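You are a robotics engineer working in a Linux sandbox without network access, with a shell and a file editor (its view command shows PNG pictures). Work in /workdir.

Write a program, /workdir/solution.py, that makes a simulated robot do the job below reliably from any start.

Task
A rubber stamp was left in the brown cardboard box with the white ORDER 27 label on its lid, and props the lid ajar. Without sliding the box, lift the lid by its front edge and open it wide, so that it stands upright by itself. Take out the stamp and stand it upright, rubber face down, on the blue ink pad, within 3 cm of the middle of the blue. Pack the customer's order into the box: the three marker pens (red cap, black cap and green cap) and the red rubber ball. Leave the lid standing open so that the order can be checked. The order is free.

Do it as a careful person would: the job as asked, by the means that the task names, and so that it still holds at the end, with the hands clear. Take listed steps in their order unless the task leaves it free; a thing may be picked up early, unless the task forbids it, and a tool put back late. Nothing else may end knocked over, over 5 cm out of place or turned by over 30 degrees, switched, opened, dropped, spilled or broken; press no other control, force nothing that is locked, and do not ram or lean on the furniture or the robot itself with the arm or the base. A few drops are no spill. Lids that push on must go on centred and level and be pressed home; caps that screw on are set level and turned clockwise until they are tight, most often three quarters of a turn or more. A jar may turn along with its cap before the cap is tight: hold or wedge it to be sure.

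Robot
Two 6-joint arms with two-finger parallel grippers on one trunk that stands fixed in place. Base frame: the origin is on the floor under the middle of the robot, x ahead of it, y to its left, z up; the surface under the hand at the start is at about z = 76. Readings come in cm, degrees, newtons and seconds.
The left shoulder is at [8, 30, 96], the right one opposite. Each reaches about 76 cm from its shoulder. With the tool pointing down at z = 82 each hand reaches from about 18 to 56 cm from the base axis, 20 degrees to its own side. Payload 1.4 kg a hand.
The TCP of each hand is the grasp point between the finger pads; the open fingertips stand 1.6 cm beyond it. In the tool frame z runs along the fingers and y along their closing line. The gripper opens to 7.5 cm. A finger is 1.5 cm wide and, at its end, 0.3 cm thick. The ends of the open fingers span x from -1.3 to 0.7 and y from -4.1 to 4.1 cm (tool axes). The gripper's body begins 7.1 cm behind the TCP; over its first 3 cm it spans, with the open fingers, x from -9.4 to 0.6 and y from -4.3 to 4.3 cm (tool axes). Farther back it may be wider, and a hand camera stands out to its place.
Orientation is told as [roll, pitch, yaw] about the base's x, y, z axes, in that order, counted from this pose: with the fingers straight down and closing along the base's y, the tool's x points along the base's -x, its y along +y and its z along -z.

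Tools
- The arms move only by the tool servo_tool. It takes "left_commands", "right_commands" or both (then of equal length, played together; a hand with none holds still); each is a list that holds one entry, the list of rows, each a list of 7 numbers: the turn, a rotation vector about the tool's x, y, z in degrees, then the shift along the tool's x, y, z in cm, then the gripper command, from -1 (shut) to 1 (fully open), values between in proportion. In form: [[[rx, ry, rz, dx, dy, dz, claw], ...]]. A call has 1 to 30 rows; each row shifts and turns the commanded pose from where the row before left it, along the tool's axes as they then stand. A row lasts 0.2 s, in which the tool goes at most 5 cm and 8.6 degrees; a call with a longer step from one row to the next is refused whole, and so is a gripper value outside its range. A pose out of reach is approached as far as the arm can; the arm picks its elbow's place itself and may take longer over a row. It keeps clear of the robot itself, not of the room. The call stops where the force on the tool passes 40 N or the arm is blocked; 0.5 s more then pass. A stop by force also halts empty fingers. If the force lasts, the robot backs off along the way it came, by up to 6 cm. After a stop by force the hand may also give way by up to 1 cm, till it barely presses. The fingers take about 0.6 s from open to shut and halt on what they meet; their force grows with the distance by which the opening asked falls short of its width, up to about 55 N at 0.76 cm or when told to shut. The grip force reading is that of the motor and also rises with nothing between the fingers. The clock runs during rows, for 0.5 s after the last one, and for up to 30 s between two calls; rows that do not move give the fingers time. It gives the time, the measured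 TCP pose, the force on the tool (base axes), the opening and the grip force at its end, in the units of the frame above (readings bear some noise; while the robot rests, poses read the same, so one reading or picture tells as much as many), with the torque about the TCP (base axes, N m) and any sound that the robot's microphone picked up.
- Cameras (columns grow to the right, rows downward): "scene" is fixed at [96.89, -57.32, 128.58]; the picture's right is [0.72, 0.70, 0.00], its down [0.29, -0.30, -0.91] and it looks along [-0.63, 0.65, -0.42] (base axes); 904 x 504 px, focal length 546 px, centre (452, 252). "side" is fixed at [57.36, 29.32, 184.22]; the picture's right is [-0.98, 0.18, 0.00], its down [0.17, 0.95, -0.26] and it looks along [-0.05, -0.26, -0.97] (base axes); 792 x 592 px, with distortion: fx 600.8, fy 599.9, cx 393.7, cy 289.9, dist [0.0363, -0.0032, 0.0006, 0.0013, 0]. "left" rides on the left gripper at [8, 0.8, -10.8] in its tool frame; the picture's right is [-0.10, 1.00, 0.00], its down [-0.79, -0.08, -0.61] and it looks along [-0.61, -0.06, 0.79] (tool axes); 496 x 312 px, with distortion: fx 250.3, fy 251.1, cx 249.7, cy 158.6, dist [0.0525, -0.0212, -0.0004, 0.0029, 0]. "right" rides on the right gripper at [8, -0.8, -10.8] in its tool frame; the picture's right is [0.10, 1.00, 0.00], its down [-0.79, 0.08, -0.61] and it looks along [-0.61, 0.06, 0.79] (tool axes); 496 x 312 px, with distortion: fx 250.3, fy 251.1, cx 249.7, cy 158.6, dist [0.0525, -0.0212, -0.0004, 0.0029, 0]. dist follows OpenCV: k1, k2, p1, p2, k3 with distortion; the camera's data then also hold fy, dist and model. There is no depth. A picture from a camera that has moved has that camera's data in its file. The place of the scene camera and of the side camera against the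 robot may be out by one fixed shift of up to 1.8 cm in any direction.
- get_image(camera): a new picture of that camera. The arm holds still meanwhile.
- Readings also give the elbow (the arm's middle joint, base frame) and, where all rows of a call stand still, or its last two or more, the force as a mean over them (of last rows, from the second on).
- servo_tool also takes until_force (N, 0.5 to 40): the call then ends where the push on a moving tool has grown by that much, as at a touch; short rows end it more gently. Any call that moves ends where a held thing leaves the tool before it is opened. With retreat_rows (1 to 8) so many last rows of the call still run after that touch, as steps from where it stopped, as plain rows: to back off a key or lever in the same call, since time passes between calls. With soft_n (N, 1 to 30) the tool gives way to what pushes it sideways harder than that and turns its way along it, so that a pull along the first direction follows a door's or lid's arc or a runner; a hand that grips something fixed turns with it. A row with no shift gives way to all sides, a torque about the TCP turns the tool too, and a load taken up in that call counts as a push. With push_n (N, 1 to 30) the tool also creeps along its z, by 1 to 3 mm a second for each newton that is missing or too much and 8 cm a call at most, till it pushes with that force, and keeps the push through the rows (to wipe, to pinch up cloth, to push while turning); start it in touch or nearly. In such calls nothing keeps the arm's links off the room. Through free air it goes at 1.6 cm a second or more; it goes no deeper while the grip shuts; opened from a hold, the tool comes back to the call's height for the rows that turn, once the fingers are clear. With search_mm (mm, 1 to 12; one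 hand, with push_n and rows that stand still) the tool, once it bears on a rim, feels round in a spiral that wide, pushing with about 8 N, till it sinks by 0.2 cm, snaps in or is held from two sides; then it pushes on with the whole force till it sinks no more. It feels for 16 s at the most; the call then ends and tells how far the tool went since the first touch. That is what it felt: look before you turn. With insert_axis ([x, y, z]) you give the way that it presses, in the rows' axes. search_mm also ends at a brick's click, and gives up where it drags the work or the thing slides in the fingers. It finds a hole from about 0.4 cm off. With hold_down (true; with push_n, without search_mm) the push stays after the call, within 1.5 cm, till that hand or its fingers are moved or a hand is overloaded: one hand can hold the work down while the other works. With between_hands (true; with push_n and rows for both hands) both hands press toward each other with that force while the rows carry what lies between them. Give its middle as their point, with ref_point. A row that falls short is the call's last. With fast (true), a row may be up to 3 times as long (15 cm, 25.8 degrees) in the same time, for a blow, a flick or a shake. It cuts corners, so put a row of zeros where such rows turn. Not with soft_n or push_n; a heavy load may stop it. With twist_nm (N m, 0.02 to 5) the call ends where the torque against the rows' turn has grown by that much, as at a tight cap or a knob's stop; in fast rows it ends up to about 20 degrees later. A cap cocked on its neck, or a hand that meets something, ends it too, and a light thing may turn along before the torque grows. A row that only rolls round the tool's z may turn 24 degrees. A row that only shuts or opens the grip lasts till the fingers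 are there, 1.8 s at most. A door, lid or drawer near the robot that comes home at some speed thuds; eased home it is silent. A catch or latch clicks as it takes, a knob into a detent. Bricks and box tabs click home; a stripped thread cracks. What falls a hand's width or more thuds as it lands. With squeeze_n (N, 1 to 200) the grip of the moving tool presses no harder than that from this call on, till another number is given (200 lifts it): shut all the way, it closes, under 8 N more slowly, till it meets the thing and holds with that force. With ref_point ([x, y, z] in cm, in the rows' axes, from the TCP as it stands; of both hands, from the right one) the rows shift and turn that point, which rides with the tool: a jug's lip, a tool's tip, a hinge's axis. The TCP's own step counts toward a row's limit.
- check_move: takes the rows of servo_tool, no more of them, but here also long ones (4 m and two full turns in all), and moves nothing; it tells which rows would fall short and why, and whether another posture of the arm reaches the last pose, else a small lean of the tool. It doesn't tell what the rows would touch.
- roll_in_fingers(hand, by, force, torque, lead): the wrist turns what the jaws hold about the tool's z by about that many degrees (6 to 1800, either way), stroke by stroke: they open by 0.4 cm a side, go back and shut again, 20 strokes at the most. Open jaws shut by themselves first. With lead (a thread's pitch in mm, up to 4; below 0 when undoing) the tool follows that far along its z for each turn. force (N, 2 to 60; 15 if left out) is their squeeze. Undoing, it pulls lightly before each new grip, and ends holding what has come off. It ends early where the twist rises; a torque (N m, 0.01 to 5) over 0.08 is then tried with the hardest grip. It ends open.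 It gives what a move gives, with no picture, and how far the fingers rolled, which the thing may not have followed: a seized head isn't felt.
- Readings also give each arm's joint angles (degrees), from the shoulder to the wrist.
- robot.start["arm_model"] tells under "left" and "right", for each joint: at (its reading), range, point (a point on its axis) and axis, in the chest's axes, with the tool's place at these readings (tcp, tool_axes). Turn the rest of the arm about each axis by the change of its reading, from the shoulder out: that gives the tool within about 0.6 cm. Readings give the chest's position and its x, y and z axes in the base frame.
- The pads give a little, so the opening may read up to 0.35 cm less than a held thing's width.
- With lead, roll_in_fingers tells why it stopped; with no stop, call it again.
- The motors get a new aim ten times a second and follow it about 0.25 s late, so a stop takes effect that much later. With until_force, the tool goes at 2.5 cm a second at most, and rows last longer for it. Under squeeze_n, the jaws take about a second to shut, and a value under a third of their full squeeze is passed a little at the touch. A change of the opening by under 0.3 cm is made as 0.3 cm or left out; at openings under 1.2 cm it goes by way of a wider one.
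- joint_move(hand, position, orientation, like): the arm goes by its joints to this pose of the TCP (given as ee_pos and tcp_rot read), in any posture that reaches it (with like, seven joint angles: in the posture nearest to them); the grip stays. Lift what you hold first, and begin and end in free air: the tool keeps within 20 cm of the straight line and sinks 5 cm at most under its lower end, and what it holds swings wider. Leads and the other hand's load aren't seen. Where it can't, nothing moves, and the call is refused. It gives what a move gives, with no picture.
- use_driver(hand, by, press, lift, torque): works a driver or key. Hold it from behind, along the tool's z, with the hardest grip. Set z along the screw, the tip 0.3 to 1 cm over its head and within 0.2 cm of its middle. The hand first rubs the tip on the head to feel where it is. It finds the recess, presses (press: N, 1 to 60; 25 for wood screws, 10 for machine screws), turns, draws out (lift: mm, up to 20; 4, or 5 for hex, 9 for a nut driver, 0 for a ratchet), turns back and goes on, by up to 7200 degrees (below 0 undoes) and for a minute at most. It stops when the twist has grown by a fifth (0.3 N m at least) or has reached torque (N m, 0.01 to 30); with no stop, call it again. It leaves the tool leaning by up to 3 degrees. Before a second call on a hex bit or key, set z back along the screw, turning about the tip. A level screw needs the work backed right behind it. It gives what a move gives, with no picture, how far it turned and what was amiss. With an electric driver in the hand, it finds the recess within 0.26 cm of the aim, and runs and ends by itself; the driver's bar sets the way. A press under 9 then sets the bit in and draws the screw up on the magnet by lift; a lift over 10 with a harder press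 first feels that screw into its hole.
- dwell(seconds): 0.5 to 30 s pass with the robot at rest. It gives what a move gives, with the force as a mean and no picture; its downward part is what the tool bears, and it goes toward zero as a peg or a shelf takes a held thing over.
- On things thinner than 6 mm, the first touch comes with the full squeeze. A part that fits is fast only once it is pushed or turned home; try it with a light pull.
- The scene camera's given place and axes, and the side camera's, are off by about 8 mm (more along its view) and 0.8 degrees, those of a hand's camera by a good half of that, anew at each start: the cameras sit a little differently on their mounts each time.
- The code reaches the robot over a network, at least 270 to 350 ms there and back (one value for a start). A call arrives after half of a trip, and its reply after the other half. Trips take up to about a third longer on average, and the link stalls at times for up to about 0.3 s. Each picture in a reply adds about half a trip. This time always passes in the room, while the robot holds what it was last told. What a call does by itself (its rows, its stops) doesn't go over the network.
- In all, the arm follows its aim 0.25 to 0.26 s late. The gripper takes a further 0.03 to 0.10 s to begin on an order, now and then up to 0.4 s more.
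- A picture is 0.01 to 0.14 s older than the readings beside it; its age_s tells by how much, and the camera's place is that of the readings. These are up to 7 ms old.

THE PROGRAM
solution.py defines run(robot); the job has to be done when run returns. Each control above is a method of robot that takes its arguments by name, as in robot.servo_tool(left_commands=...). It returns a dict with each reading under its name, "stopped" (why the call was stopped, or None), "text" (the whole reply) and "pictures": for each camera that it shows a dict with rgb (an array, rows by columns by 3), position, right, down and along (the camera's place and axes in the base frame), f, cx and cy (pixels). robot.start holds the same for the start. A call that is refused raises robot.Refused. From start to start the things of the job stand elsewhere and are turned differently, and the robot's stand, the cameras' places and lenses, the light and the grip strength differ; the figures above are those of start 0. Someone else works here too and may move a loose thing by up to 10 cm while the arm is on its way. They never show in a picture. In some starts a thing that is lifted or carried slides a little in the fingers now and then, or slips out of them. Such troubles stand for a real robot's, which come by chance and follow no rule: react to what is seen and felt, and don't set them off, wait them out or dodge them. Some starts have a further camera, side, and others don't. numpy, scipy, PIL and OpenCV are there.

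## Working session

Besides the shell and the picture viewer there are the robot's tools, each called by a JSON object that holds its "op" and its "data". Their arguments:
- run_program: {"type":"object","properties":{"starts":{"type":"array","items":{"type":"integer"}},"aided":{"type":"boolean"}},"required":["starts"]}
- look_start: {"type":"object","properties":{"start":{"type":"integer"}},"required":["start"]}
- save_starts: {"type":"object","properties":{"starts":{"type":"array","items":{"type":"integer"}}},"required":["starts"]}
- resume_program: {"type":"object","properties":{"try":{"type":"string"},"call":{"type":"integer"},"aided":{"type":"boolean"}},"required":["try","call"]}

Start 0 reads:
time: 0.0
left_ee_pos: [39.91, 30.26, 88.6]
left_tcp_rot: [0.4, -0.5, 0.0]
left_wrist_force: [0.2, -0.2, -0.6]
left_torque: [0.02, -0.02, -0.02]
left_width: 7.5
left_finger_force: 0.0
left_joint angles: [-0.2, 26.6, 0.0, 93.1, 59.7, 90.4, -0.3]
left_elbow: [19.8, 30.1, 119.6]
right_ee_pos: [39.74, -30.09, 88.45]
right_tcp_rot: [0.3, -0.1, 0.2]
right_wrist_force: [-0.6, -0.9, 0.2]
right_torque: [0.01, 0.0, 0.02]
right_width: 7.5
right_finger_force: 0.0
right_joint angles: [-0.2, 26.8, 0.0, 93.3, 59.8, 89.7, -0.4]
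right_elbow: [19.91, -30.1, 119.59]
chest position: [0.01, 0.0, 95.99]
chest axes: [[1.0, 0.0, 0.0], [0.0, 1.0, 0.0], [0.0, 0.0, 1.0]]
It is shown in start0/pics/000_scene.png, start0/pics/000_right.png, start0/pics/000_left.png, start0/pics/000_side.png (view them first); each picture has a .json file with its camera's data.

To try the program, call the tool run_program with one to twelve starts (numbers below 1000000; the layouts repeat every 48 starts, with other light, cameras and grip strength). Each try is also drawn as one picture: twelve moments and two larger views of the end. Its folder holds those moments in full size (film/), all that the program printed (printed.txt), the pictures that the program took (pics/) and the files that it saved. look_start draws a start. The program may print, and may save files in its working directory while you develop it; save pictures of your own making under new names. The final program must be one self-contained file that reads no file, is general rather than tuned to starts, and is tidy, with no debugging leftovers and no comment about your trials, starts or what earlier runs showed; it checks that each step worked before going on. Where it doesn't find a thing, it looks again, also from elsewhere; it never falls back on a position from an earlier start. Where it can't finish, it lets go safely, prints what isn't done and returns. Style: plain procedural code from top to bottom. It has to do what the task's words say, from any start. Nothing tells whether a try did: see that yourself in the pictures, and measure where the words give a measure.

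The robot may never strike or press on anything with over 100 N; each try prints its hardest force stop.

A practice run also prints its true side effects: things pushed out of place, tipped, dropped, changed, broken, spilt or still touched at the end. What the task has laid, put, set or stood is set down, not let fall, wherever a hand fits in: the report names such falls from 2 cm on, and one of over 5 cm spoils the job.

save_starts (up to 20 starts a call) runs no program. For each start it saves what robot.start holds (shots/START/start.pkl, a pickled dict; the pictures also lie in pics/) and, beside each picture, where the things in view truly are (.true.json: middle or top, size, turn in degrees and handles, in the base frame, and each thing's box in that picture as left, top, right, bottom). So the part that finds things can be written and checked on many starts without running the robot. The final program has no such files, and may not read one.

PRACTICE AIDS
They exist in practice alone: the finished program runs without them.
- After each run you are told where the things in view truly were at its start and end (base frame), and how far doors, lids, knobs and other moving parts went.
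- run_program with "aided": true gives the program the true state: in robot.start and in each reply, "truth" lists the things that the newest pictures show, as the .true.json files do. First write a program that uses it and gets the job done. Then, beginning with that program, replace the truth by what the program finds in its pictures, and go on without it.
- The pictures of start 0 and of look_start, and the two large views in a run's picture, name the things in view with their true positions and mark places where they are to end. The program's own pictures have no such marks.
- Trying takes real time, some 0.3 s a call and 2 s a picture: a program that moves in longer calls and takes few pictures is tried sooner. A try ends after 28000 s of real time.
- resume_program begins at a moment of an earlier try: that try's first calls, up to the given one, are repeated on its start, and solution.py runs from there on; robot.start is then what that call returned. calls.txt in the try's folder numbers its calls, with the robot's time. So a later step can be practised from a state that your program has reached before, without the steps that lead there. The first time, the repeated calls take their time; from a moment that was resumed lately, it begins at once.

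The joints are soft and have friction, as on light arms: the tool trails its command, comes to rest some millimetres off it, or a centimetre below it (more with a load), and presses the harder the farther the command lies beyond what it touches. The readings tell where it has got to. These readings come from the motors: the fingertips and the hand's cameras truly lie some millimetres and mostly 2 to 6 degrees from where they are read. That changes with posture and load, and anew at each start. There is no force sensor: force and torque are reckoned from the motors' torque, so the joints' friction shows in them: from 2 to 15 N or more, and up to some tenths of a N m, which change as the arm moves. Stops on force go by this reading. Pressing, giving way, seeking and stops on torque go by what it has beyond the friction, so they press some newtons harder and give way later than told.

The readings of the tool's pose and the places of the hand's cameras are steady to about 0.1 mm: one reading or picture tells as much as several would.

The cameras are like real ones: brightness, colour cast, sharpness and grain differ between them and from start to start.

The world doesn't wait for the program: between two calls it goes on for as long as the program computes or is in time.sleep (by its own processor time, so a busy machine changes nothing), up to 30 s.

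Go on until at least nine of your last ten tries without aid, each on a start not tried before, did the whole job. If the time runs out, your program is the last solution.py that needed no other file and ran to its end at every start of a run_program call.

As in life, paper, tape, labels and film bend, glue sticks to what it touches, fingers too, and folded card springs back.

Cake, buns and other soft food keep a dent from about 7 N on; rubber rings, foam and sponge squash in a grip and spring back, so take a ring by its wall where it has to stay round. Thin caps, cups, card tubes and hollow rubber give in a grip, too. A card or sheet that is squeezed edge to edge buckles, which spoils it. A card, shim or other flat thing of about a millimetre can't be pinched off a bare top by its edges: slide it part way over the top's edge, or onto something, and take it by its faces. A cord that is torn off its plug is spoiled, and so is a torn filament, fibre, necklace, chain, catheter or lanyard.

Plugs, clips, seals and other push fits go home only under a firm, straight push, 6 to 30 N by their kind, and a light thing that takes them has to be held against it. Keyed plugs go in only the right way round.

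```bash
cd /workdir; ls -laR . | head -50; cat start0/pics/*.json; nproc; free -g; python3 -c "import cv2, scipy, numpy; print(cv2.__version__, scipy.__version__, numpy.__version__)"; pip list 2>/dev/null
```

```text
.:
total 16
drwxr-xr-x  4 agent agent 4096 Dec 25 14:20 .
drwxr-xr-x 22 root  root  4096 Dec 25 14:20 ..
drwxr-xr-x  2 agent agent 4096 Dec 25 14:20 pics
drwxr-xr-x  3 agent agent 4096 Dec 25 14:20 start0

./pics:
total 8
drwxr-xr-x 2 agent agent 4096 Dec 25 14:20 .
drwxr-xr-x 4 agent agent 4096 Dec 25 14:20 ..

./start0:
total 12
drwxr-xr-x 3 agent agent 4096 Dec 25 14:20 .
drwxr-xr-x 4 agent agent 4096 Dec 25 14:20 ..
drwxr-xr-x 2 agent agent 4096 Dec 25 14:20 pics

./start0/pics:
total 1740
drwxr-xr-x 2 agent agent   4096 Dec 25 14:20 .
drwxr-xr-x 3 agent agent   4096 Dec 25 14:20 ..
-rw-r--r-- 1 agent agent    275 Jan  1  1970 000_left.json
-rw-r--r-- 1 agent agent 177403 Jan  1  1970 000_left.png
-rw-r--r-- 1 agent agent    273 Jan  1  1970 000_right.json
-rw-r--r-- 1 agent agent 199962 Jan  1  1970 000_right.png
-rw-r--r-- 1 agent agent    196 Jan  1  1970 000_scene.json
-rw-r--r-- 1 agent agent 666446 Jan  1  1970 000_scene.png
-rw-r--r-- 1 agent agent    274 Jan  1  1970 000_side.json
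-rw-r--r-- 1 agent agent 705191 Jan  1  1970 000_side.png
{"position": [31.84, 30.97, 99.38], "right": [0.0983, 0.9951, 0.0076], "down": [0.7819, -0.0819, 0.6181], "along": [0.6157, -0.0548, -0.7861], "f": 250.3, "cx": 249.7, "cy": 158.6, "fy": 251.1, "dist": [0.0525, -0.0212, -0.0004, 0.0029, 0], "model": "radial", "age_s": 0.103}{"position": [31.62, -30.92, 99.14], "right": [-0.1006, 0.9949, 0.0055], "down": [0.7864, 0.0761, 0.613], "along": [0.6095, 0.066, -0.7901], "f": 250.3, "cx": 249.7, "cy": 158.6, "fy": 251.1, "dist": [0.0525, -0.0212, -0.0004, 0.0029, 0], "model": "radial", "age_s": 0.095}{"position": [96.89, -57.32, 128.58], "right": [0.7165, 0.6976, 0.0], "down": [0.2916, -0.2994, -0.9085], "along": [-0.6338, 0.6509, -0.4179], "f": 546.4, "cx": 452.0, "cy": 252.0, "age_s": 0.096}{"position": [57.36, 29.32, 184.22], "right": [-0.9837, 0.1796, 0.0], "down": [0.1734, 0.9497, -0.2606], "along": [-0.0468, -0.2564, -0.9654], "f": 600.8, "cx": 393.7, "cy": 289.9, "fy": 599.9, "dist": [0.0363, -0.0032, 0.0006, 0.0013, 0], "model": "radial", "age_s": 0.118}2
               total        used        free      shared  buff/cache   available
Mem:               3           0           3           0           0           3
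Swap:              0           0           0
4.12.0 1.16.1 2.3.5
```

View /workdir/start0/pics/000_scene.png

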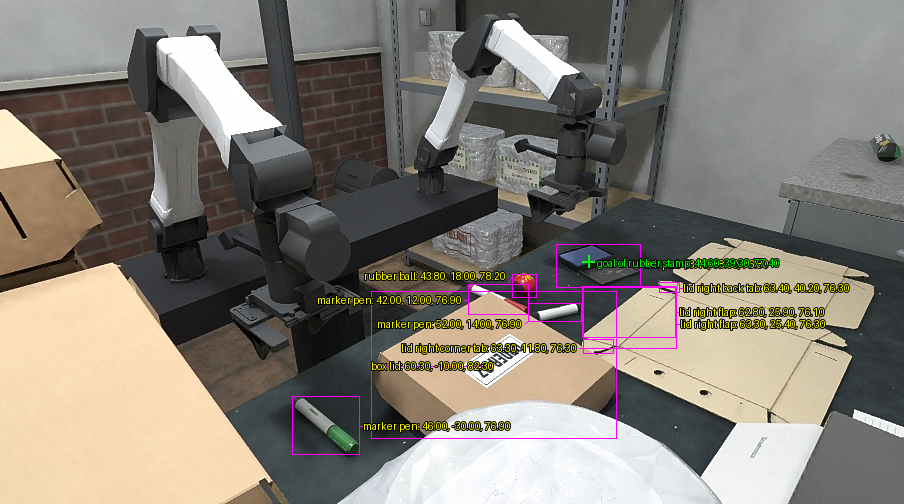

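View /workdir/start0/pics/000_side.png

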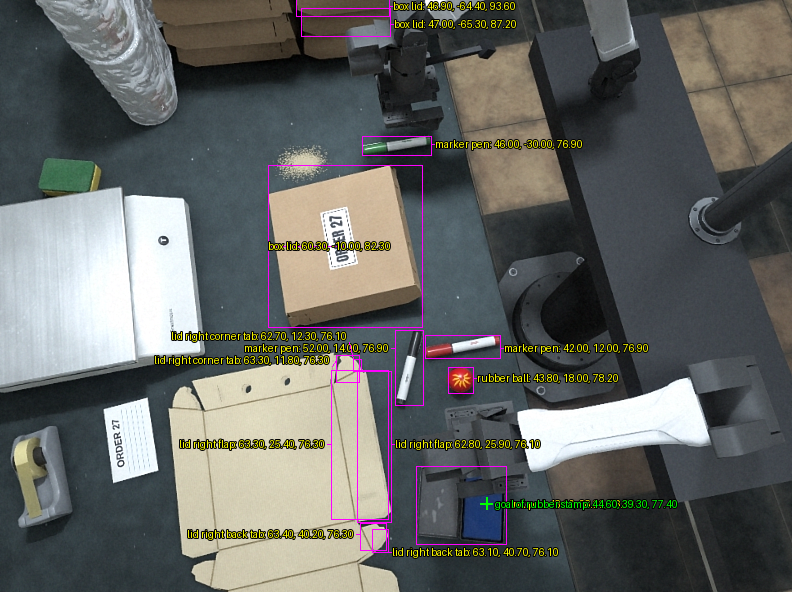

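View /workdir/start0/pics/000_left.png

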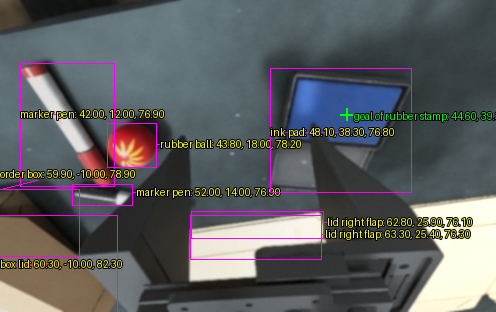

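View /workdir/start0/pics/000_right.png

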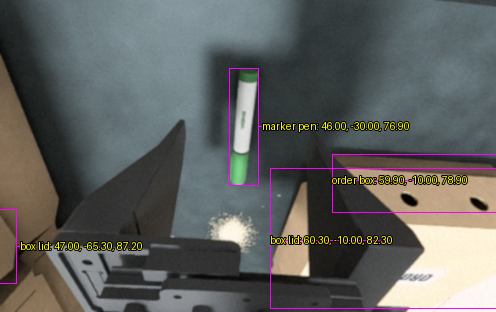

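{"op": "save_starts", "data": {"starts": [0,1,2,3,4,5,6,7,8,9,10,11,12,13,14,15,16,17,18,19]}}

```text
shots/0: start.pkl, pics/000_scene.true.json, pics/000_right.true.json, pics/000_left.true.json, pics/000_side.true.json
shots/1: start.pkl, pics/000_scene.true.json, pics/000_right.true.json, pics/000_left.true.json, pics/000_side.true.json
shots/2: start.pkl, pics/000_scene.true.json, pics/000_right.true.json, pics/000_left.true.json, pics/000_side.true.json
shots/3: start.pkl, pics/000_scene.true.json, pics/000_right.true.json, pics/000_left.true.json, pics/000_side.true.json
shots/4: start.pkl, pics/000_scene.true.json, pics/000_right.true.json, pics/000_left.true.json, pics/000_side.true.json
shots/5: start.pkl, pics/000_scene.true.json, pics/000_right.true.json, pics/000_left.true.json, pics/000_side.true.json
shots/6: start.pkl, pics/000_scene.true.json, pics/000_right.true.json, pics/000_left.true.json, pics/000_side.true.json
shots/7: start.pkl, pics/000_scene.true.json, pics/000_right.true.json, pics/000_left.true.json, pics/000_side.true.json
shots/8: start.pkl, pics/000_scene.true.json, pics/000_right.true.json, pics/000_left.true.json, pics/000_side.true.json
shots/9: start.pkl, pics/000_scene.true.json, pics/000_right.true.json, pics/000_left.true.json, pics/000_side.true.json
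shots/10: start.pkl, pics/000_scene.true.json, pics/000_right.true.json, pics/000_left.true.json, pics/000_side.true.json
shots/11: start.pkl, pics/000_scene.true.json, pics/000_right.true.json, pics/000_left.true.json, pics/000_side.true.json
shots/12: start.pkl, pics/000_scene.true.json, pics/000_right.true.json, pics/000_left.true.json, pics/000_side.true.json
shots/13: start.pkl, pics/000_scene.true.json, pics/000_right.true.json, pics/000_left.true.json, pics/000_side.true.json
shots/14: start.pkl, pics/000_scene.true.json, pics/000_right.true.json, pics/000_left.true.json, pics/000_side.true.json
shots/15: start.pkl, pics/000_scene.true.json, pics/000_right.true.json, pics/000_left.true.json, pics/000_side.true.json
shots/16: start.pkl, pics/000_scene.true.json, pics/000_right.true.json, pics/000_left.true.json, pics/000_side.true.json
shots/17: start.pkl, pics/000_scene.true.json, pics/000_right.true.json, pics/000_left.true.json, pics/000_side.true.json
shots/18: start.pkl, pics/000_scene.true.json, pics/000_right.true.json, pics/000_left.true.json, pics/000_side.true.json
shots/19: start.pkl, pics/000_scene.true.json, pics/000_right.true.json, pics/000_left.true.json, pics/000_side.true.json
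```

{"op": "save_starts", "data": {"starts": [20,21,22,23,24,25,26,27,28,29,30,31,32,33,34,35,36,37,38,39]}}

```text
shots/20: start.pkl, pics/000_scene.true.json, pics/000_right.true.json, pics/000_left.true.json, pics/000_side.true.json
shots/21: start.pkl, pics/000_scene.true.json, pics/000_right.true.json, pics/000_left.true.json, pics/000_side.true.json
shots/22: start.pkl, pics/000_scene.true.json, pics/000_right.true.json, pics/000_left.true.json, pics/000_side.true.json
shots/23: start.pkl, pics/000_scene.true.json, pics/000_right.true.json, pics/000_left.true.json, pics/000_side.true.json
shots/24: start.pkl, pics/000_scene.true.json, pics/000_right.true.json, pics/000_left.true.json, pics/000_side.true.json
shots/25: start.pkl, pics/000_scene.true.json, pics/000_right.true.json, pics/000_left.true.json, pics/000_side.true.json
shots/26: start.pkl, pics/000_scene.true.json, pics/000_right.true.json, pics/000_left.true.json, pics/000_side.true.json
shots/27: start.pkl, pics/000_scene.true.json, pics/000_right.true.json, pics/000_left.true.json, pics/000_side.true.json
shots/28: start.pkl, pics/000_scene.true.json, pics/000_right.true.json, pics/000_left.true.json, pics/000_side.true.json
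shots/29: start.pkl, pics/000_scene.true.json, pics/000_right.true.json, pics/000_left.true.json, pics/000_side.true.json
shots/30: start.pkl, pics/000_scene.true.json, pics/000_right.true.json, pics/000_left.true.json, pics/000_side.true.json
shots/31: start.pkl, pics/000_scene.true.json, pics/000_right.true.json, pics/000_left.true.json, pics/000_side.true.json
shots/32: start.pkl, pics/000_scene.true.json, pics/000_right.true.json, pics/000_left.true.json, pics/000_side.true.json
shots/33: start.pkl, pics/000_scene.true.json, pics/000_right.true.json, pics/000_left.true.json, pics/000_side.true.json
shots/34: start.pkl, pics/000_scene.true.json, pics/000_right.true.json, pics/000_left.true.json, pics/000_side.true.json
shots/35: start.pkl, pics/000_scene.true.json, pics/000_right.true.json, pics/000_left.true.json, pics/000_side.true.json
shots/36: start.pkl, pics/000_scene.true.json, pics/000_right.true.json, pics/000_left.true.json, pics/000_side.true.json
shots/37: start.pkl, pics/000_scene.true.json, pics/000_right.true.json, pics/000_left.true.json, pics/000_side.true.json
shots/38: start.pkl, pics/000_scene.true.json, pics/000_right.true.json, pics/000_left.true.json, pics/000_side.true.json
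shots/39: start.pkl, pics/000_scene.true.json, pics/000_right.true.json, pics/000_left.true.json, pics/000_side.true.json
```

{"op": "save_starts", "data": {"starts": [40,41,42,43,44,45,46,47]}}

```text
shots/40: start.pkl, pics/000_scene.true.json, pics/000_right.true.json, pics/000_left.true.json, pics/000_side.true.json
shots/41: start.pkl, pics/000_scene.true.json, pics/000_right.true.json, pics/000_left.true.json, pics/000_side.true.json
shots/42: start.pkl, pics/000_scene.true.json, pics/000_right.true.json, pics/000_left.true.json, pics/000_side.true.json
shots/43: start.pkl, pics/000_scene.true.json, pics/000_right.true.json, pics/000_left.true.json, pics/000_side.true.json
shots/44: start.pkl, pics/000_scene.true.json, pics/000_right.true.json, pics/000_left.true.json, pics/000_side.true.json
shots/45: start.pkl, pics/000_scene.true.json, pics/000_right.true.json, pics/000_left.true.json, pics/000_side.true.json
shots/46: start.pkl, pics/000_scene.true.json, pics/000_right.true.json, pics/000_left.true.json, pics/000_side.true.json
shots/47: start.pkl, pics/000_scene.true.json, pics/000_right.true.json, pics/000_left.true.json, pics/000_side.true.json
```

```bash
cd /workdir; ls shots/0 shots/0/pics; python3 -c "
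import json
for c in ['side','scene']:
  d=json.load(open(f'shots/0/pics/000_{c}.true.json'))
  print(type(d))
  for t in (d if isinstance(d,list) else d.get('things',d)): print(t)
"; python3 -c "
import pickle
d=pickle.load(open('shots/0/start.pkl','rb'))
for k,v in d.items():
  if k=='pictures':
    for c,p in v.items(): print(c,{a:(b if a!='rgb' else b.shape) for a,b in p.items()})
  else: print(k,repr(v))
"
```

```text
shots/0:
pics
start.pkl

shots/0/pics:
000_left.json
000_left.png
000_left.true.json
000_right.json
000_right.png
000_right.true.json
000_scene.json
000_scene.png
000_scene.true.json
000_side.json
000_side.png
000_side.true.json
<class 'dict'>
{'name': 'box lid', 'centre': [60.3, -10.0, 82.3], 'handles': [[47.7, -10.0, 80.5]], 'moves': 'turns', 'axis': [0.0, 1.0, 0.0], 'pivot': [71.6, -10.0, 76.1], 'now': 7.7, 'shut_open': [0.0, 98.0], 'box': [268, 165, 422, 327]}
{'name': 'ink pad', 'top': [44.6, 39.3, 77.4], 'size': [9.6, 5.8], 'yaw': -106.0}
{'name': 'marker pen', 'centre': [42.0, 12.0, 76.9], 'size': [13.5, 2.0, 1.8], 'yaw': 0.0, 'tilt': 0, 'foot_top_z': [76.0, 77.8], 'box': [425, 335, 500, 358]}
{'name': 'marker pen', 'centre': [52.0, 14.0, 76.9], 'size': [13.5, 2.0, 1.8], 'yaw': -115.0, 'tilt': 0, 'foot_top_z': [76.0, 77.8], 'box': [395, 330, 423, 405]}
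{'name': 'marker pen', 'centre': [46.0, -30.0, 76.9], 'size': [13.5, 2.0, 1.8], 'yaw': 0.0, 'tilt': 0, 'foot_top_z': [76.0, 77.8], 'box': [362, 136, 431, 155]}
{'name': 'rubber ball', 'centre': [43.8, 18.0, 78.2], 'size': [4.5, 4.5, 4.5], 'yaw': -2.0, 'tilt': 0, 'foot_top_z': [76.0, 80.5], 'box': [448, 367, 473, 393]}
{'name': 'ink pad', 'centre': [48.1, 38.3, 76.8], 'size': [11.0, 14.4, 1.6], 'yaw': -106.0, 'tilt': 0, 'foot_top_z': [76.0, 77.6], 'box': [416, 466, 506, 544]}
{'name': 'lid right flap', 'centre': [62.8, 25.9, 76.1], 'handles': [[60.7, 26.6, 76.1]], 'moves': 'turns', 'axis': [0.0, 1.0, 0.0], 'pivot': [65.8, 26.6, 76.1], 'now': 0.0, 'shut_open': [73.0, 0.0], 'box': [357, 371, 391, 522]}
{'name': 'lid right flap', 'centre': [63.3, 25.4, 76.3], 'handles': [[61.2, 26.1, 76.3]], 'moves': 'turns', 'axis': [-0.01, 1.0, 0.0], 'pivot': [66.3, 26.1, 76.3], 'now': 0.0, 'shut_open': [73.0, 0.0], 'box': [331, 370, 388, 519]}
{'name': 'lid right back tab', 'centre': [63.1, 40.7, 76.1], 'handles': [[61.9, 40.3, 76.1]], 'moves': 'turns', 'axis': [-0.29, 0.96, 0.0], 'pivot': [64.6, 41.2, 76.1], 'now': 0.0, 'shut_open': [88.0, 0.0], 'box': [372, 529, 388, 552]}
{'name': 'lid right back tab', 'centre': [63.4, 40.2, 76.3], 'handles': [[62.2, 39.8, 76.3]], 'moves': 'turns', 'axis': [-0.3, 0.95, 0.0], 'pivot': [64.9, 40.6, 76.3], 'now': 0.0, 'shut_open': [88.0, 0.0], 'box': [360, 523, 386, 550]}
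{'name': 'order box', 'centre': [59.9, -10.0, 78.9], 'size': [23.4, 21.9, 5.8], 'yaw': 0.0, 'tilt': 0, 'foot_top_z': [76.0, 81.8]}
{'name': 'lid right corner tab', 'centre': [62.7, 12.3, 76.1], 'handles': [[63.7, 11.0, 76.1]], 'moves': 'turns', 'axis': [-0.96, -0.26, 0.0], 'pivot': [62.9, 14.0, 76.1], 'now': 0.0, 'shut_open': [85.0, 0.0], 'box': [353, 359, 361, 371]}
{'name': 'lid right corner tab', 'centre': [63.3, 11.8, 76.3], 'handles': [[64.3, 10.4, 76.3]], 'moves': 'turns', 'axis': [-0.96, -0.27, 0.0], 'pivot': [63.4, 13.5, 76.3], 'now': 0.0, 'shut_open': [85.0, 0.0], 'box': [336, 355, 359, 382]}
{'name': 'box lid', 'centre': [46.9, -64.4, 93.6], 'handles': [[59.3, -65.1, 90.1]], 'moves': 'turns', 'axis': [-0.05, -1.0, 0.0], 'pivot': [34.9, -63.8, 89.0], 'now': -0.0, 'shut_open': [0.0, 98.0], 'box': [296, -12, 389, 16]}
{'name': 'box lid', 'centre': [47.0, -65.3, 87.2], 'handles': [[59.3, -65.7, 83.7]], 'moves': 'turns', 'axis': [-0.03, -1.0, 0.0], 'pivot': [35.0, -64.9, 82.5], 'now': -0.0, 'shut_open': [0.0, 98.0], 'box': [301, 8, 390, 36]}
<class 'dict'>
{'name': 'box lid', 'centre': [60.3, -10.0, 82.3], 'handles': [[47.7, -10.0, 80.5]], 'moves': 'turns', 'axis': [0.0, 1.0, 0.0], 'pivot': [71.6, -10.0, 76.1], 'now': 7.7, 'shut_open': [0.0, 98.0], 'box': [371, 291, 616, 438]}
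{'name': 'ink pad', 'top': [44.6, 39.3, 77.4], 'size': [9.6, 5.8], 'yaw': -106.0}
{'name': 'marker pen', 'centre': [42.0, 12.0, 76.9], 'size': [13.5, 2.0, 1.8], 'yaw': 0.0, 'tilt': 0, 'foot_top_z': [76.0, 77.8], 'box': [468, 284, 528, 314]}
{'name': 'marker pen', 'centre': [52.0, 14.0, 76.9], 'size': [13.5, 2.0, 1.8], 'yaw': -115.0, 'tilt': 0, 'foot_top_z': [76.0, 77.8], 'box': [528, 303, 581, 321]}
{'name': 'marker pen', 'centre': [46.0, -30.0, 76.9], 'size': [13.5, 2.0, 1.8], 'yaw': 0.0, 'tilt': 0, 'foot_top_z': [76.0, 77.8], 'box': [292, 396, 359, 454]}
{'name': 'rubber ball', 'centre': [43.8, 18.0, 78.2], 'size': [4.5, 4.5, 4.5], 'yaw': -2.0, 'tilt': 0, 'foot_top_z': [76.0, 80.5], 'box': [512, 274, 536, 297]}
{'name': 'ink pad', 'centre': [48.1, 38.3, 76.8], 'size': [11.0, 14.4, 1.6], 'yaw': -106.0, 'tilt': 0, 'foot_top_z': [76.0, 77.6], 'box': [556, 244, 640, 287]}
{'name': 'lid right flap', 'centre': [62.8, 25.9, 76.1], 'handles': [[60.7, 26.6, 76.1]], 'moves': 'turns', 'axis': [0.0, 1.0, 0.0], 'pivot': [65.8, 26.6, 76.1], 'now': 0.0, 'shut_open': [73.0, 0.0], 'box': [582, 286, 675, 337]}
{'name': 'lid right flap', 'centre': [63.3, 25.4, 76.3], 'handles': [[61.2, 26.1, 76.3]], 'moves': 'turns', 'axis': [-0.01, 1.0, 0.0], 'pivot': [66.3, 26.1, 76.3], 'now': 0.0, 'shut_open': [73.0, 0.0], 'box': [583, 287, 676, 348]}
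{'name': 'lid right back tab', 'centre': [63.1, 40.7, 76.1], 'handles': [[61.9, 40.3, 76.1]], 'moves': 'turns', 'axis': [-0.29, 0.96, 0.0], 'pivot': [64.6, 41.2, 76.1], 'now': 0.0, 'shut_open': [88.0, 0.0]}
{'name': 'lid right back tab', 'centre': [63.4, 40.2, 76.3], 'handles': [[62.2, 39.8, 76.3]], 'moves': 'turns', 'axis': [-0.3, 0.95, 0.0], 'pivot': [64.9, 40.6, 76.3], 'now': 0.0, 'shut_open': [88.0, 0.0], 'box': [659, 282, 679, 292]}
{'name': 'order box', 'centre': [59.9, -10.0, 78.9], 'size': [23.4, 21.9, 5.8], 'yaw': 0.0, 'tilt': 0, 'foot_top_z': [76.0, 81.8]}
{'name': 'lid right corner tab', 'centre': [62.7, 12.3, 76.1], 'handles': [[63.7, 11.0, 76.1]], 'moves': 'turns', 'axis': [-0.96, -0.26, 0.0], 'pivot': [62.9, 14.0, 76.1], 'now': 0.0, 'shut_open': [85.0, 0.0]}
{'name': 'lid right corner tab', 'centre': [63.3, 11.8, 76.3], 'handles': [[64.3, 10.4, 76.3]], 'moves': 'turns', 'axis': [-0.96, -0.27, 0.0], 'pivot': [63.4, 13.5, 76.3], 'now': 0.0, 'shut_open': [85.0, 0.0], 'box': [583, 339, 613, 353]}
{'name': 'box lid', 'centre': [46.9, -64.4, 93.6], 'handles': [[59.3, -65.1, 90.1]], 'moves': 'turns', 'axis': [-0.05, -1.0, 0.0], 'pivot': [34.9, -63.8, 89.0], 'now': -0.0, 'shut_open': [0.0, 98.0]}
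{'name': 'box lid', 'centre': [47.0, -65.3, 87.2], 'handles': [[59.3, -65.7, 83.7]], 'moves': 'turns', 'axis': [-0.03, -1.0, 0.0], 'pivot': [35.0, -64.9, 82.5], 'now': -0.0, 'shut_open': [0.0, 98.0]}
stopped None
text 'time: 0.0\nleft_ee_pos: [39.91, 30.26, 88.6]\nleft_tcp_rot: [0.4, -0.5, 0.0]\nleft_wrist_force: [0.2, -0.2, -0.6]\nleft_torque: [0.02, -0.02, -0.02]\nleft_width: 7.5\nleft_finger_force: 0.0\nleft_joint angles: [-0.2, 26.6, 0.0, 93.1, 59.7, 90.4, -0.3]\nleft_elbow: [19.8, 30.1, 119.6]\nright_ee_pos: [39.74, -30.09, 88.45]\nright_tcp_rot: [0.3, -0.1, 0.2]\nright_wrist_force: [-0.6, -0.9, 0.2]\nright_torque: [0.01, 0.0, 0.02]\nright_width: 7.5\nright_finger_force: 0.0\nright_joint angles: [-0.2, 26.8, 0.0, 93.3, 59.8, 89.7, -0.4]\nright_elbow: [19.91, -30.1, 119.59]\nchest position: [0.01, 0.0, 95.99]\nchest axes: [[1.0, 0.0, 0.0], [0.0, 1.0, 0.0], [0.0, 0.0, 1.0]]'
time 0.0
left_ee_pos [39.91, 30.26, 88.6]
left_tcp_rot [0.4, -0.5, 0.0]
left_wrist_force [0.2, -0.2, -0.6]
left_torque [0.02, -0.02, -0.02]
left_width 7.5
left_finger_force 0.0
left_joint angles [-0.2, 26.6, 0.0, 93.1, 59.7, 90.4, -0.3]
left_elbow [19.8, 30.1, 119.6]
right_ee_pos [39.74, -30.09, 88.45]
right_tcp_rot [0.3, -0.1, 0.2]
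right_wrist_force [-0.6, -0.9, 0.2]
right_torque [0.01, 0.0, 0.02]
right_width 7.5
right_finger_force 0.0
right_joint angles [-0.2, 26.8, 0.0, 93.3, 59.8, 89.7, -0.4]
right_elbow [19.91, -30.1, 119.59]
chest position [0.01, 0.0, 95.99]
chest axes [[1.0, 0.0, 0.0], [0.0, 1.0, 0.0], [0.0, 0.0, 1.0]]
scene {'position': array([ 96.89, -57.32, 128.58]), 'right': array([0.7165, 0.6976, 0.    ]), 'down': array([ 0.2916, -0.2994, -0.9085]), 'along': array([-0.6338,  0.6509, -0.4179]), 'f': 546.4, 'cx': 452.0, 'cy': 252.0, 'age_s': 0.096, 'rgb': (504, 904, 3)}
right {'position': array([ 31.62, -30.92,  99.14]), 'right': array([-0.1006,  0.9949,  0.0055]), 'down': array([0.7864, 0.0761, 0.613 ]), 'along': array([ 0.6095,  0.066 , -0.7901]), 'f': 250.3, 'cx': 249.7, 'cy': 158.6, 'fy': 251.1, 'dist': array([ 0.0525, -0.0212, -0.0004,  0.0029,  0.    ]), 'model': 'radial', 'age_s': 0.095, 'rgb': (312, 496, 3)}
left {'position': array([31.84, 30.97, 99.38]), 'right': array([0.0983, 0.9951, 0.0076]), 'down': array([ 0.7819, -0.0819,  0.6181]), 'along': array([ 0.6157, -0.0548, -0.7861]), 'f': 250.3, 'cx': 249.7, 'cy': 158.6, 'fy': 251.1, 'dist': array([ 0.0525, -0.0212, -0.0004,  0.0029,  0.    ]), 'model': 'radial', 'age_s': 0.103, 'rgb': (312, 496, 3)}
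side {'position': array([ 57.36,  29.32, 184.22]), 'right': array([-0.9837,  0.1796,  0.    ]), 'down': array([ 0.1734,  0.9497, -0.2606]), 'along': array([-0.0468, -0.2564, -0.9654]), 'f': 600.8, 'cx': 393.7, 'cy': 289.9, 'fy': 599.9, 'dist': array([ 0.0363, -0.0032,  0.0006,  0.0013,  0.    ]), 'model': 'radial', 'age_s': 0.118, 'rgb': (592, 792, 3)}
arm_model {'left': {'at': [-0.23, 26.63, 0.0, 93.09, 59.74, 90.37, -0.27], 'range': [[-148.0, 173.0], [-88.0, 118.0], [0.0, 0.0], [2.0, 175.0], [-88.0, 88.0], [2.0, 178.0], [-118.0, 118.0]], 'point': [[6.0, 30.0, -4.09], [8.0, 30.01, 0.0], [8.0, 30.01, 0.0], [19.83, 30.05, 23.6], [44.09, 30.15, 16.66], [48.1, 30.17, 9.3], [44.19, 30.18, 5.73]], 'axis': [[0.0, 0.0, -1.0], [-0.0041, 1.0, 0.0], [0.0, 0.0, 0.0], [-0.0041, 1.0, 0.0], [-0.0041, 1.0, 0.0], [1.0, 0.0041, 0.0092], [-0.0092, -0.0065, 0.9999]], 'slides': [False, False, False, False, False, False, False], 'tcp': [39.91, 30.27, -7.41], 'tool_axes': [[-1.0, 0.0007, -0.0092], [0.0007, 1.0, 0.0065], [0.0092, 0.0065, -0.9999]]}, 'right': {'at': [-0.24, 26.79, 0.0, 93.28, 59.84, 89.69, -0.4], 'range': [[-148.0, 173.0], [-88.0, 118.0], [0.0, 0.0], [2.0, 175.0], [-88.0, 88.0], [2.0, 178.0], [-118.0, 118.0]], 'point': [[6.0, -30.0, -4.09], [8.0, -30.01, 0.0], [8.0, -30.01, 0.0], [19.9, -30.06, 23.57], [44.11, -30.16, 16.49], [48.07, -30.17, 9.09], [44.13, -30.14, 5.56]], 'axis': [[0.0, 0.0, 1.0], [0.0042, 1.0, 0.0], [0.0, 0.0, 0.0], [0.0042, 1.0, 0.0], [0.0042, 1.0, 0.0], [-1.0, 0.0042, -0.0017], [0.0017, 0.0054, -1.0]], 'slides': [False, False, False, False, False, False, False], 'tcp': [39.75, -30.08, -7.55], 'tool_axes': [[-1.0, -0.0028, -0.0017], [-0.0028, 1.0, 0.0054], [0.0017, 0.0054, -1.0]]}}
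```

```bash
cd /workdir; mkdir -p dev; cat > dev/lay.py <<'E'
import json,pickle,glob,numpy as np
for s in range(48):
    d=pickle.load(open(f'shots/{s}/start.pkl','rb'))
    th={}
    for c in ['side','scene','left','right']:
        try: j=json.load(open(f'shots/{s}/pics/000_{c}.true.json'))
        except: continue
        if c=='side' and s==0: print(j.keys())
        for t in j['things']:
            k=(t['name'],tuple(t.get('centre',t.get('top'))))
            th[k]=t
    o=[]
    for (n,c),t in th.items():
        if n=='order box': box=t
    o.append('box %s y%s %s'%(box['centre'],box['yaw'],box['size']))
    for (n,c),t in th.items():
        if n=='box lid' and np.hypot(c[0]-box['centre'][0],c[1]-box['centre'][1])<3: o.append('lid %.1f'%t['now'])
    for (n,c),t in th.items():
        if n=='marker pen': o.append('P(%.0f,%.0f,%.0f)'%(c[0],c[1],t['yaw']))
    for (n,c),t in th.items():
        if n=='rubber ball': o.append('B(%.0f,%.0f)'%(c[0],c[1]))
        if n=='ink pad' and 'top' in t: o.append('I(%.0f,%.0f,%.0f)'%(c[0],c[1],t['yaw']))
        if 'stamp' in n: o.append(str(t))
    print(s,' '.join(o), 'side' in d['pictures'])
E
python3 dev/lay.py
```

```text
dict_keys(['time_s', 'things'])
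0 box [59.9, -10.0, 78.9] y0.0 [23.4, 21.9, 5.8] lid 7.7 P(42,12,0) P(52,14,-115) P(46,-30,0) I(45,39,-106) B(44,18) True
1 box [59.9, -15.0, 78.9] y0.0 [23.4, 21.9, 5.8] lid 7.7 P(42,7,0) P(52,9,-115) P(46,-35,0) I(50,24,-18) B(38,25) True
2 box [54.9, -10.0, 78.9] y0.0 [23.4, 21.9, 5.8] lid 7.7 P(37,12,0) P(47,14,-115) P(41,-30,0) I(48,36,176) B(30,36) True
3 box [54.9, -10.0, 78.9] y0.0 [23.4, 21.9, 5.8] P(42,17,0) P(52,19,-115) P(46,-25,0) I(50,38,-36) B(37,24) True
4 box [54.9, -15.0, 78.9] y0.0 [23.4, 21.9, 5.8] lid 7.7 P(37,7,0) P(47,9,-115) P(41,-35,0) I(40,35,-136) B(39,16) True
5 box [59.9, -10.0, 78.9] y0.0 [23.4, 21.9, 5.8] lid 7.7 P(42,12,0) P(52,14,-115) P(46,-30,0) I(40,43,-109) B(36,23) True
6 box [64.9, -10.0, 78.9] y0.0 [23.4, 21.9, 5.8] lid 7.7 P(47,12,0) P(57,14,-115) P(51,-30,0) I(50,30,-30) B(40,18) True
7 box [54.9, -10.0, 78.9] y0.0 [23.4, 21.9, 5.8] lid 7.7 P(37,12,0) P(47,14,-115) P(41,-30,0) I(45,36,-164) B(32,28) True
8 box [54.9, -10.0, 78.9] y0.0 [23.4, 21.9, 5.8] P(47,17,0) P(57,19,-115) P(51,-25,0) I(45,48,-154) B(50,31) True
9 box [59.9, -10.0, 78.9] y0.0 [23.4, 21.9, 5.8] lid 7.7 P(42,12,0) P(52,14,-115) P(46,-30,0) I(52,34,54) B(36,25) True
10 box [59.9, -10.0, 78.9] y0.0 [23.4, 21.9, 5.8] lid 7.7 P(42,12,0) P(52,14,-115) P(46,-30,0) I(42,33,-84) B(35,18) True
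11 box [59.9, -10.0, 78.9] y0.0 [23.4, 21.9, 5.8] lid 7.7 P(42,12,0) P(52,14,-115) P(46,-30,0) I(51,43,171) B(42,28) True
12 box [54.9, -10.0, 78.9] y0.0 [23.4, 21.9, 5.8] lid 7.7 P(37,12,0) P(47,14,-115) P(41,-30,0) I(38,40,133) B(36,23) True
13 box [54.9, -10.0, 78.9] y0.0 [23.4, 21.9, 5.8] P(42,17,0) P(52,19,-115) P(46,-25,0) I(47,38,-90) B(37,30) True
14 box [64.9, -15.0, 78.9] y0.0 [23.4, 21.9, 5.8] lid 7.7 P(47,7,0) P(57,9,-115) P(51,-35,0) I(55,26,-13) B(41,29) True
15 box [59.9, -10.0, 78.9] y0.0 [23.4, 21.9, 5.8] lid 7.7 P(42,12,0) P(52,14,-115) P(46,-30,0) I(38,34,-68) B(42,23) True
16 box [59.9, -10.0, 78.9] y0.0 [23.4, 21.9, 5.8] P(42,17,0) P(52,19,-115) P(46,-25,0) I(44,37,24) B(42,24) True
17 box [59.9, -10.0, 78.9] y0.0 [23.4, 21.9, 5.8] lid 7.7 P(42,12,0) P(52,14,-115) P(46,-30,0) I(48,46,-161) B(43,21) True
18 box [64.9, -10.0, 78.9] y0.0 [23.4, 21.9, 5.8] lid 7.7 P(47,12,0) P(57,14,-115) P(51,-30,0) I(56,39,124) B(44,18) True
19 box [54.9, -10.0, 78.9] y0.0 [23.4, 21.9, 5.8] lid 7.7 P(37,12,0) P(47,14,-115) P(41,-30,0) I(50,38,34) B(30,19) True
20 box [54.9, -10.0, 78.9] y0.0 [23.4, 21.9, 5.8] P(47,17,0) P(57,19,-115) P(51,-25,0) I(55,37,85) B(42,26) True
21 box [64.9, -10.0, 78.9] y0.0 [23.4, 21.9, 5.8] lid 7.7 P(47,12,0) P(57,14,-115) P(51,-30,0) I(58,41,140) B(40,30) True
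22 box [54.9, -10.0, 78.9] y0.0 [23.4, 21.9, 5.8] lid 7.7 P(37,12,0) P(47,14,-115) P(41,-30,0) I(44,32,54) B(31,20) True
23 box [64.9, -10.0, 78.9] y0.0 [23.4, 21.9, 5.8] lid 7.7 P(47,12,0) P(57,14,-115) P(51,-30,0) I(51,38,124) B(45,22) True
24 box [64.9, -15.0, 78.9] y0.0 [23.4, 21.9, 5.8] lid 7.7 P(47,7,0) P(57,9,-115) P(51,-35,0) I(59,26,78) B(41,14) True
25 box [54.9, -10.0, 78.9] y0.0 [23.4, 21.9, 5.8] lid 7.7 P(37,12,0) P(47,14,-115) P(41,-30,0) I(39,36,132) B(34,20) True
26 box [64.9, -15.0, 78.9] y0.0 [23.4, 21.9, 5.8] lid 7.7 P(47,7,0) P(57,9,-115) P(51,-35,0) I(49,30,-108) B(40,15) True
27 box [64.9, -15.0, 78.9] y0.0 [23.4, 21.9, 5.8] P(42,17,0) P(52,19,-115) P(46,-25,0) I(44,44,-160) B(36,27) True
28 box [42.4, -49.5, 78.9] y-45.0 [23.4, 21.9, 5.8] lid 7.7 P(45,-21,-45) P(54,-27,-160) P(18,-54,-45) I(64,-8,17) B(45,-12) True
29 box [54.9, -10.0, 78.9] y0.0 [23.4, 21.9, 5.8] lid 7.7 P(37,12,0) P(47,14,-115) P(41,-30,0) I(48,36,95) B(32,30) True
30 box [59.9, -10.0, 78.9] y0.0 [23.4, 21.9, 5.8] lid 7.7 P(42,12,0) P(52,14,-115) P(46,-30,0) I(51,38,-11) B(35,23) True
31 box [64.9, -10.0, 78.9] y0.0 [23.4, 21.9, 5.8] lid 7.7 P(47,12,0) P(57,14,-115) P(51,-30,0) I(60,37,85) B(44,35) True
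32 box [64.9, -10.0, 78.9] y0.0 [23.4, 21.9, 5.8] P(42,17,0) P(52,19,-115) P(46,-25,0) I(45,51,-174) B(35,39) True
33 box [64.9, -10.0, 78.9] y0.0 [23.4, 21.9, 5.8] P(47,17,0) P(57,19,-115) P(51,-25,0) I(59,45,131) B(43,32) True
34 box [59.9, -15.0, 78.9] y0.0 [23.4, 21.9, 5.8] lid 7.7 P(42,7,0) P(52,9,-115) P(46,-35,0) I(48,31,121) B(39,15) True
35 box [54.9, -10.0, 78.9] y0.0 [23.4, 21.9, 5.8] lid 7.7 P(37,12,0) P(47,14,-115) P(41,-30,0) I(46,40,-167) B(31,28) True
36 box [54.9, -10.0, 78.9] y0.0 [23.4, 21.9, 5.8] P(37,17,0) P(47,19,-115) P(41,-25,0) I(46,42,166) B(33,33) True
37 box [54.9, -10.0, 78.9] y0.0 [23.4, 21.9, 5.8] P(42,17,0) P(52,19,-115) P(46,-25,0) I(54,41,0) B(35,36) True
38 box [54.9, -10.0, 78.9] y0.0 [23.4, 21.9, 5.8] lid 7.7 P(37,12,0) P(47,14,-115) P(41,-30,0) I(45,36,59) B(32,23) True
39 box [64.9, -10.0, 78.9] y0.0 [23.4, 21.9, 5.8] lid 7.7 P(47,12,0) P(57,14,-115) P(51,-30,0) I(57,30,1) B(42,26) True
40 box [59.9, -10.0, 78.9] y0.0 [23.4, 21.9, 5.8] lid 7.7 P(42,12,0) P(52,14,-115) P(46,-30,0) I(48,37,-173) B(42,21) True
41 box [54.9, -10.0, 78.9] y0.0 [23.4, 21.9, 5.8] lid 7.7 P(37,12,0) P(47,14,-115) P(41,-30,0) I(50,45,152) B(38,24) True
42 box [59.9, -15.0, 78.9] y0.0 [23.4, 21.9, 5.8] lid 7.7 P(42,7,0) P(52,9,-115) P(46,-35,0) I(52,33,90) B(37,17) True
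43 box [59.9, -15.0, 78.9] y0.0 [23.4, 21.9, 5.8] P(42,17,0) P(52,19,-115) P(46,-25,0) I(47,44,-155) B(36,35) True
44 box [59.9, -15.0, 78.9] y0.0 [23.4, 21.9, 5.8] P(42,17,0) P(52,19,-115) P(46,-25,0) I(48,40,11) B(52,30) True
45 box [59.9, -15.0, 78.9] y0.0 [23.4, 21.9, 5.8] P(47,17,0) P(57,19,-115) P(51,-25,0) I(44,41,-148) B(42,24) True
46 box [59.9, -15.0, 78.9] y0.0 [23.4, 21.9, 5.8] lid 7.7 P(42,7,0) P(52,9,-115) P(46,-35,0) I(45,30,38) B(40,16) True
47 box [59.9, -10.0, 78.9] y0.0 [23.4, 21.9, 5.8] lid 7.7 P(42,12,0) P(52,14,-115) P(46,-30,0) I(39,38,-129) B(39,17) True
```

```bash
cd /workdir; python3 - <<'E'
import json
for s in [3,8,27,28,44]:
  for c in ['side']:
    d=json.load(open(f'shots/{s}/pics/000_{c}.true.json'))
    for t in d['things']:
        if t['name'] in('order box','box lid'): print(s,t)
E
cat > dev/mont.py <<'E'
import sys,pickle,cv2,numpy as np
cam=sys.argv[1]; ss=[int(a) for a in sys.argv[4:]]; cols=int(sys.argv[2]); w=int(sys.argv[3])
ims=[]
for s in ss:
    d=pickle.load(open(f'shots/{s}/start.pkl','rb'))
    im=d['pictures'][cam]['rgb'][:,:,::-1]
    h=int(w*{'side':.75,'scene':.56}.get(cam,.63))
    im=cv2.resize(im,(w,h),interpolation=cv2.INTER_AREA)
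    cv2.putText(im,str(s)+' '+str(d['pictures'][cam]['rgb'].shape[:2]),(3,15),0,.5,(0,255,255),1)
    ims.append(im)
while len(ims)%cols: ims.append(ims[0]*0)
cv2.imwrite('dev/m.png',np.vstack([np.hstack(ims[i:i+cols]) for i in range(0,len(ims),cols)]))
E
python3 dev/mont.py side 4 450 1 2 3 4 5 6 7 8 27 28 32 44; cp dev/m.png dev/m1.png;  python3 dev/mont.py scene 3 600 1 2 3 4 5 6 7 8 27 28 32 44
```

```text
3 {'name': 'box lid', 'centre': [60.3, -5.0, 82.3], 'handles': [[47.7, -5.0, 80.5]], 'moves': 'turns', 'axis': [0.0, 1.0, 0.0], 'pivot': [71.6, -5.0, 76.1], 'now': 7.7, 'shut_open': [0.0, 98.0], 'box': [177, 155, 428, 410]}
3 {'name': 'box lid', 'centre': [46.9, -59.4, 93.6], 'handles': [[59.3, -60.1, 90.1]], 'moves': 'turns', 'axis': [-0.05, -1.0, 0.0], 'pivot': [34.9, -58.8, 89.0], 'now': -0.0, 'shut_open': [0.0, 98.0], 'box': [82, -16, 154, 8]}
3 {'name': 'box lid', 'centre': [47.0, -60.3, 87.2], 'handles': [[59.3, -60.7, 83.7]], 'moves': 'turns', 'axis': [-0.03, -1.0, 0.0], 'pivot': [35.0, -59.9, 82.5], 'now': -0.0, 'shut_open': [0.0, 98.0], 'box': [101, -15, 194, 27]}
3 {'name': 'box lid', 'centre': [47.2, -59.6, 80.8], 'handles': [[59.5, -60.5, 77.3]], 'moves': 'turns', 'axis': [-0.07, -1.0, 0.0], 'pivot': [35.2, -58.8, 76.1], 'now': -0.0, 'shut_open': [0.0, 98.0], 'box': [99, -4, 186, 53]}
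8 {'name': 'box lid', 'centre': [65.3, -5.0, 82.3], 'handles': [[52.7, -5.0, 80.5]], 'moves': 'turns', 'axis': [0.0, 1.0, 0.0], 'pivot': [76.6, -5.0, 76.1], 'now': 7.7, 'shut_open': [0.0, 98.0], 'box': [123, 268, 374, 517]}
8 {'name': 'box lid', 'centre': [51.9, -59.4, 93.6], 'handles': [[64.3, -60.1, 90.1]], 'moves': 'turns', 'axis': [-0.05, -1.0, 0.0], 'pivot': [39.9, -58.8, 89.0], 'now': -0.0, 'shut_open': [0.0, 98.0], 'box': [-19, 62, 81, 207]}
8 {'name': 'box lid', 'centre': [52.0, -60.3, 87.2], 'handles': [[64.3, -60.7, 83.7]], 'moves': 'turns', 'axis': [-0.03, -1.0, 0.0], 'pivot': [40.0, -59.9, 82.5], 'now': -0.0, 'shut_open': [0.0, 98.0], 'box': [-18, 100, 69, 232]}
8 {'name': 'box lid', 'centre': [52.2, -59.6, 80.8], 'handles': [[64.5, -60.5, 77.3]], 'moves': 'turns', 'axis': [-0.07, -1.0, 0.0], 'pivot': [40.2, -58.8, 76.1], 'now': -0.0, 'shut_open': [0.0, 98.0], 'box': [-18, 144, 97, 254]}
8 {'name': 'box lid', 'centre': [52.1, -60.3, 100.1], 'handles': [[64.5, -61.2, 96.6]], 'moves': 'turns', 'axis': [-0.07, -1.0, 0.0], 'pivot': [40.0, -59.5, 95.4], 'now': -0.0, 'shut_open': [0.0, 98.0], 'box': [-19, 31, 64, 149]}
27 {'name': 'box lid', 'centre': [60.3, -5.0, 82.3], 'handles': [[47.7, -5.0, 80.5]], 'moves': 'turns', 'axis': [0.0, 1.0, 0.0], 'pivot': [71.6, -5.0, 76.1], 'now': 7.7, 'shut_open': [0.0, 98.0], 'box': [313, 170, 496, 338]}
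27 {'name': 'box lid', 'centre': [46.9, -59.4, 93.6], 'handles': [[59.3, -60.1, 90.1]], 'moves': 'turns', 'axis': [-0.05, -1.0, 0.0], 'pivot': [34.9, -58.8, 89.0], 'now': -0.0, 'shut_open': [0.0, 98.0], 'box': [604, 105, 802, 221]}
27 {'name': 'box lid', 'centre': [47.0, -60.3, 87.2], 'handles': [[59.3, -60.7, 83.7]], 'moves': 'turns', 'axis': [-0.03, -1.0, 0.0], 'pivot': [35.0, -59.9, 82.5], 'now': -0.0, 'shut_open': [0.0, 98.0], 'box': [599, 127, 787, 223]}
27 {'name': 'box lid', 'centre': [47.2, -59.6, 80.8], 'handles': [[59.5, -60.5, 77.3]], 'moves': 'turns', 'axis': [-0.07, -1.0, 0.0], 'pivot': [35.2, -58.8, 76.1], 'now': -0.0, 'shut_open': [0.0, 98.0], 'box': [587, 138, 768, 256]}
28 {'name': 'box lid', 'centre': [42.6, -49.7, 82.3], 'handles': [[33.7, -40.8, 80.5]], 'moves': 'turns', 'axis': [0.71, 0.71, 0.0], 'pivot': [50.7, -57.7, 76.1], 'now': 7.7, 'shut_open': [0.0, 98.0], 'box': [451, 199, 600, 342]}
28 {'name': 'order box', 'centre': [42.4, -49.5, 78.9], 'size': [23.4, 21.9, 5.8], 'yaw': -45.0, 'tilt': 0, 'foot_top_z': [76.0, 81.8], 'box': [460, 310, 574, 344]}
28 {'name': 'box lid', 'centre': [-5.3, -78.7, 93.6], 'handles': [[3.0, -87.9, 90.1]], 'moves': 'turns', 'axis': [-0.74, -0.67, 0.0], 'pivot': [-13.4, -69.8, 89.0], 'now': -0.0, 'shut_open': [0.0, 98.0], 'box': [783, 286, 810, 442]}
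28 {'name': 'box lid', 'centre': [-5.9, -79.4, 87.2], 'handles': [[2.5, -88.4, 83.7]], 'moves': 'turns', 'axis': [-0.73, -0.68, 0.0], 'pivot': [-14.1, -70.6, 82.5], 'now': -0.0, 'shut_open': [0.0, 98.0], 'box': [769, 301, 810, 454]}
28 {'name': 'box lid', 'centre': [-5.2, -79.1, 80.8], 'handles': [[2.8, -88.4, 77.3]], 'moves': 'turns', 'axis': [-0.75, -0.66, 0.0], 'pivot': [-13.2, -70.0, 76.1], 'now': -0.0, 'shut_open': [0.0, 98.0], 'box': [742, 343, 810, 463]}
28 {'name': 'box lid', 'centre': [-5.9, -79.5, 100.1], 'handles': [[2.3, -88.9, 96.6]], 'moves': 'turns', 'axis': [-0.75, -0.66, 0.0], 'pivot': [-13.8, -70.3, 95.4], 'now': -0.0, 'shut_open': [0.0, 98.0]}
44 {'name': 'box lid', 'centre': [60.3, -5.0, 82.3], 'handles': [[47.7, -5.0, 80.5]], 'moves': 'turns', 'axis': [0.0, 1.0, 0.0], 'pivot': [71.6, -5.0, 76.1], 'now': 7.7, 'shut_open': [0.0, 98.0], 'box': [180, 344, 395, 550]}
44 {'name': 'box lid', 'centre': [46.9, -59.4, 93.6], 'handles': [[59.3, -60.1, 90.1]], 'moves': 'turns', 'axis': [-0.05, -1.0, 0.0], 'pivot': [34.9, -58.8, 89.0], 'now': -0.0, 'shut_open': [0.0, 98.0]}
44 {'name': 'box lid', 'centre': [47.0, -60.3, 87.2], 'handles': [[59.3, -60.7, 83.7]], 'moves': 'turns', 'axis': [-0.03, -1.0, 0.0], 'pivot': [35.0, -59.9, 82.5], 'now': -0.0, 'shut_open': [0.0, 98.0]}
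44 {'name': 'box lid', 'centre': [47.2, -59.6, 80.8], 'handles': [[59.5, -60.5, 77.3]], 'moves': 'turns', 'axis': [-0.07, -1.0, 0.0], 'pivot': [35.2, -58.8, 76.1], 'now': -0.0, 'shut_open': [0.0, 98.0], 'box': [-18, 341, -9, 376]}
```

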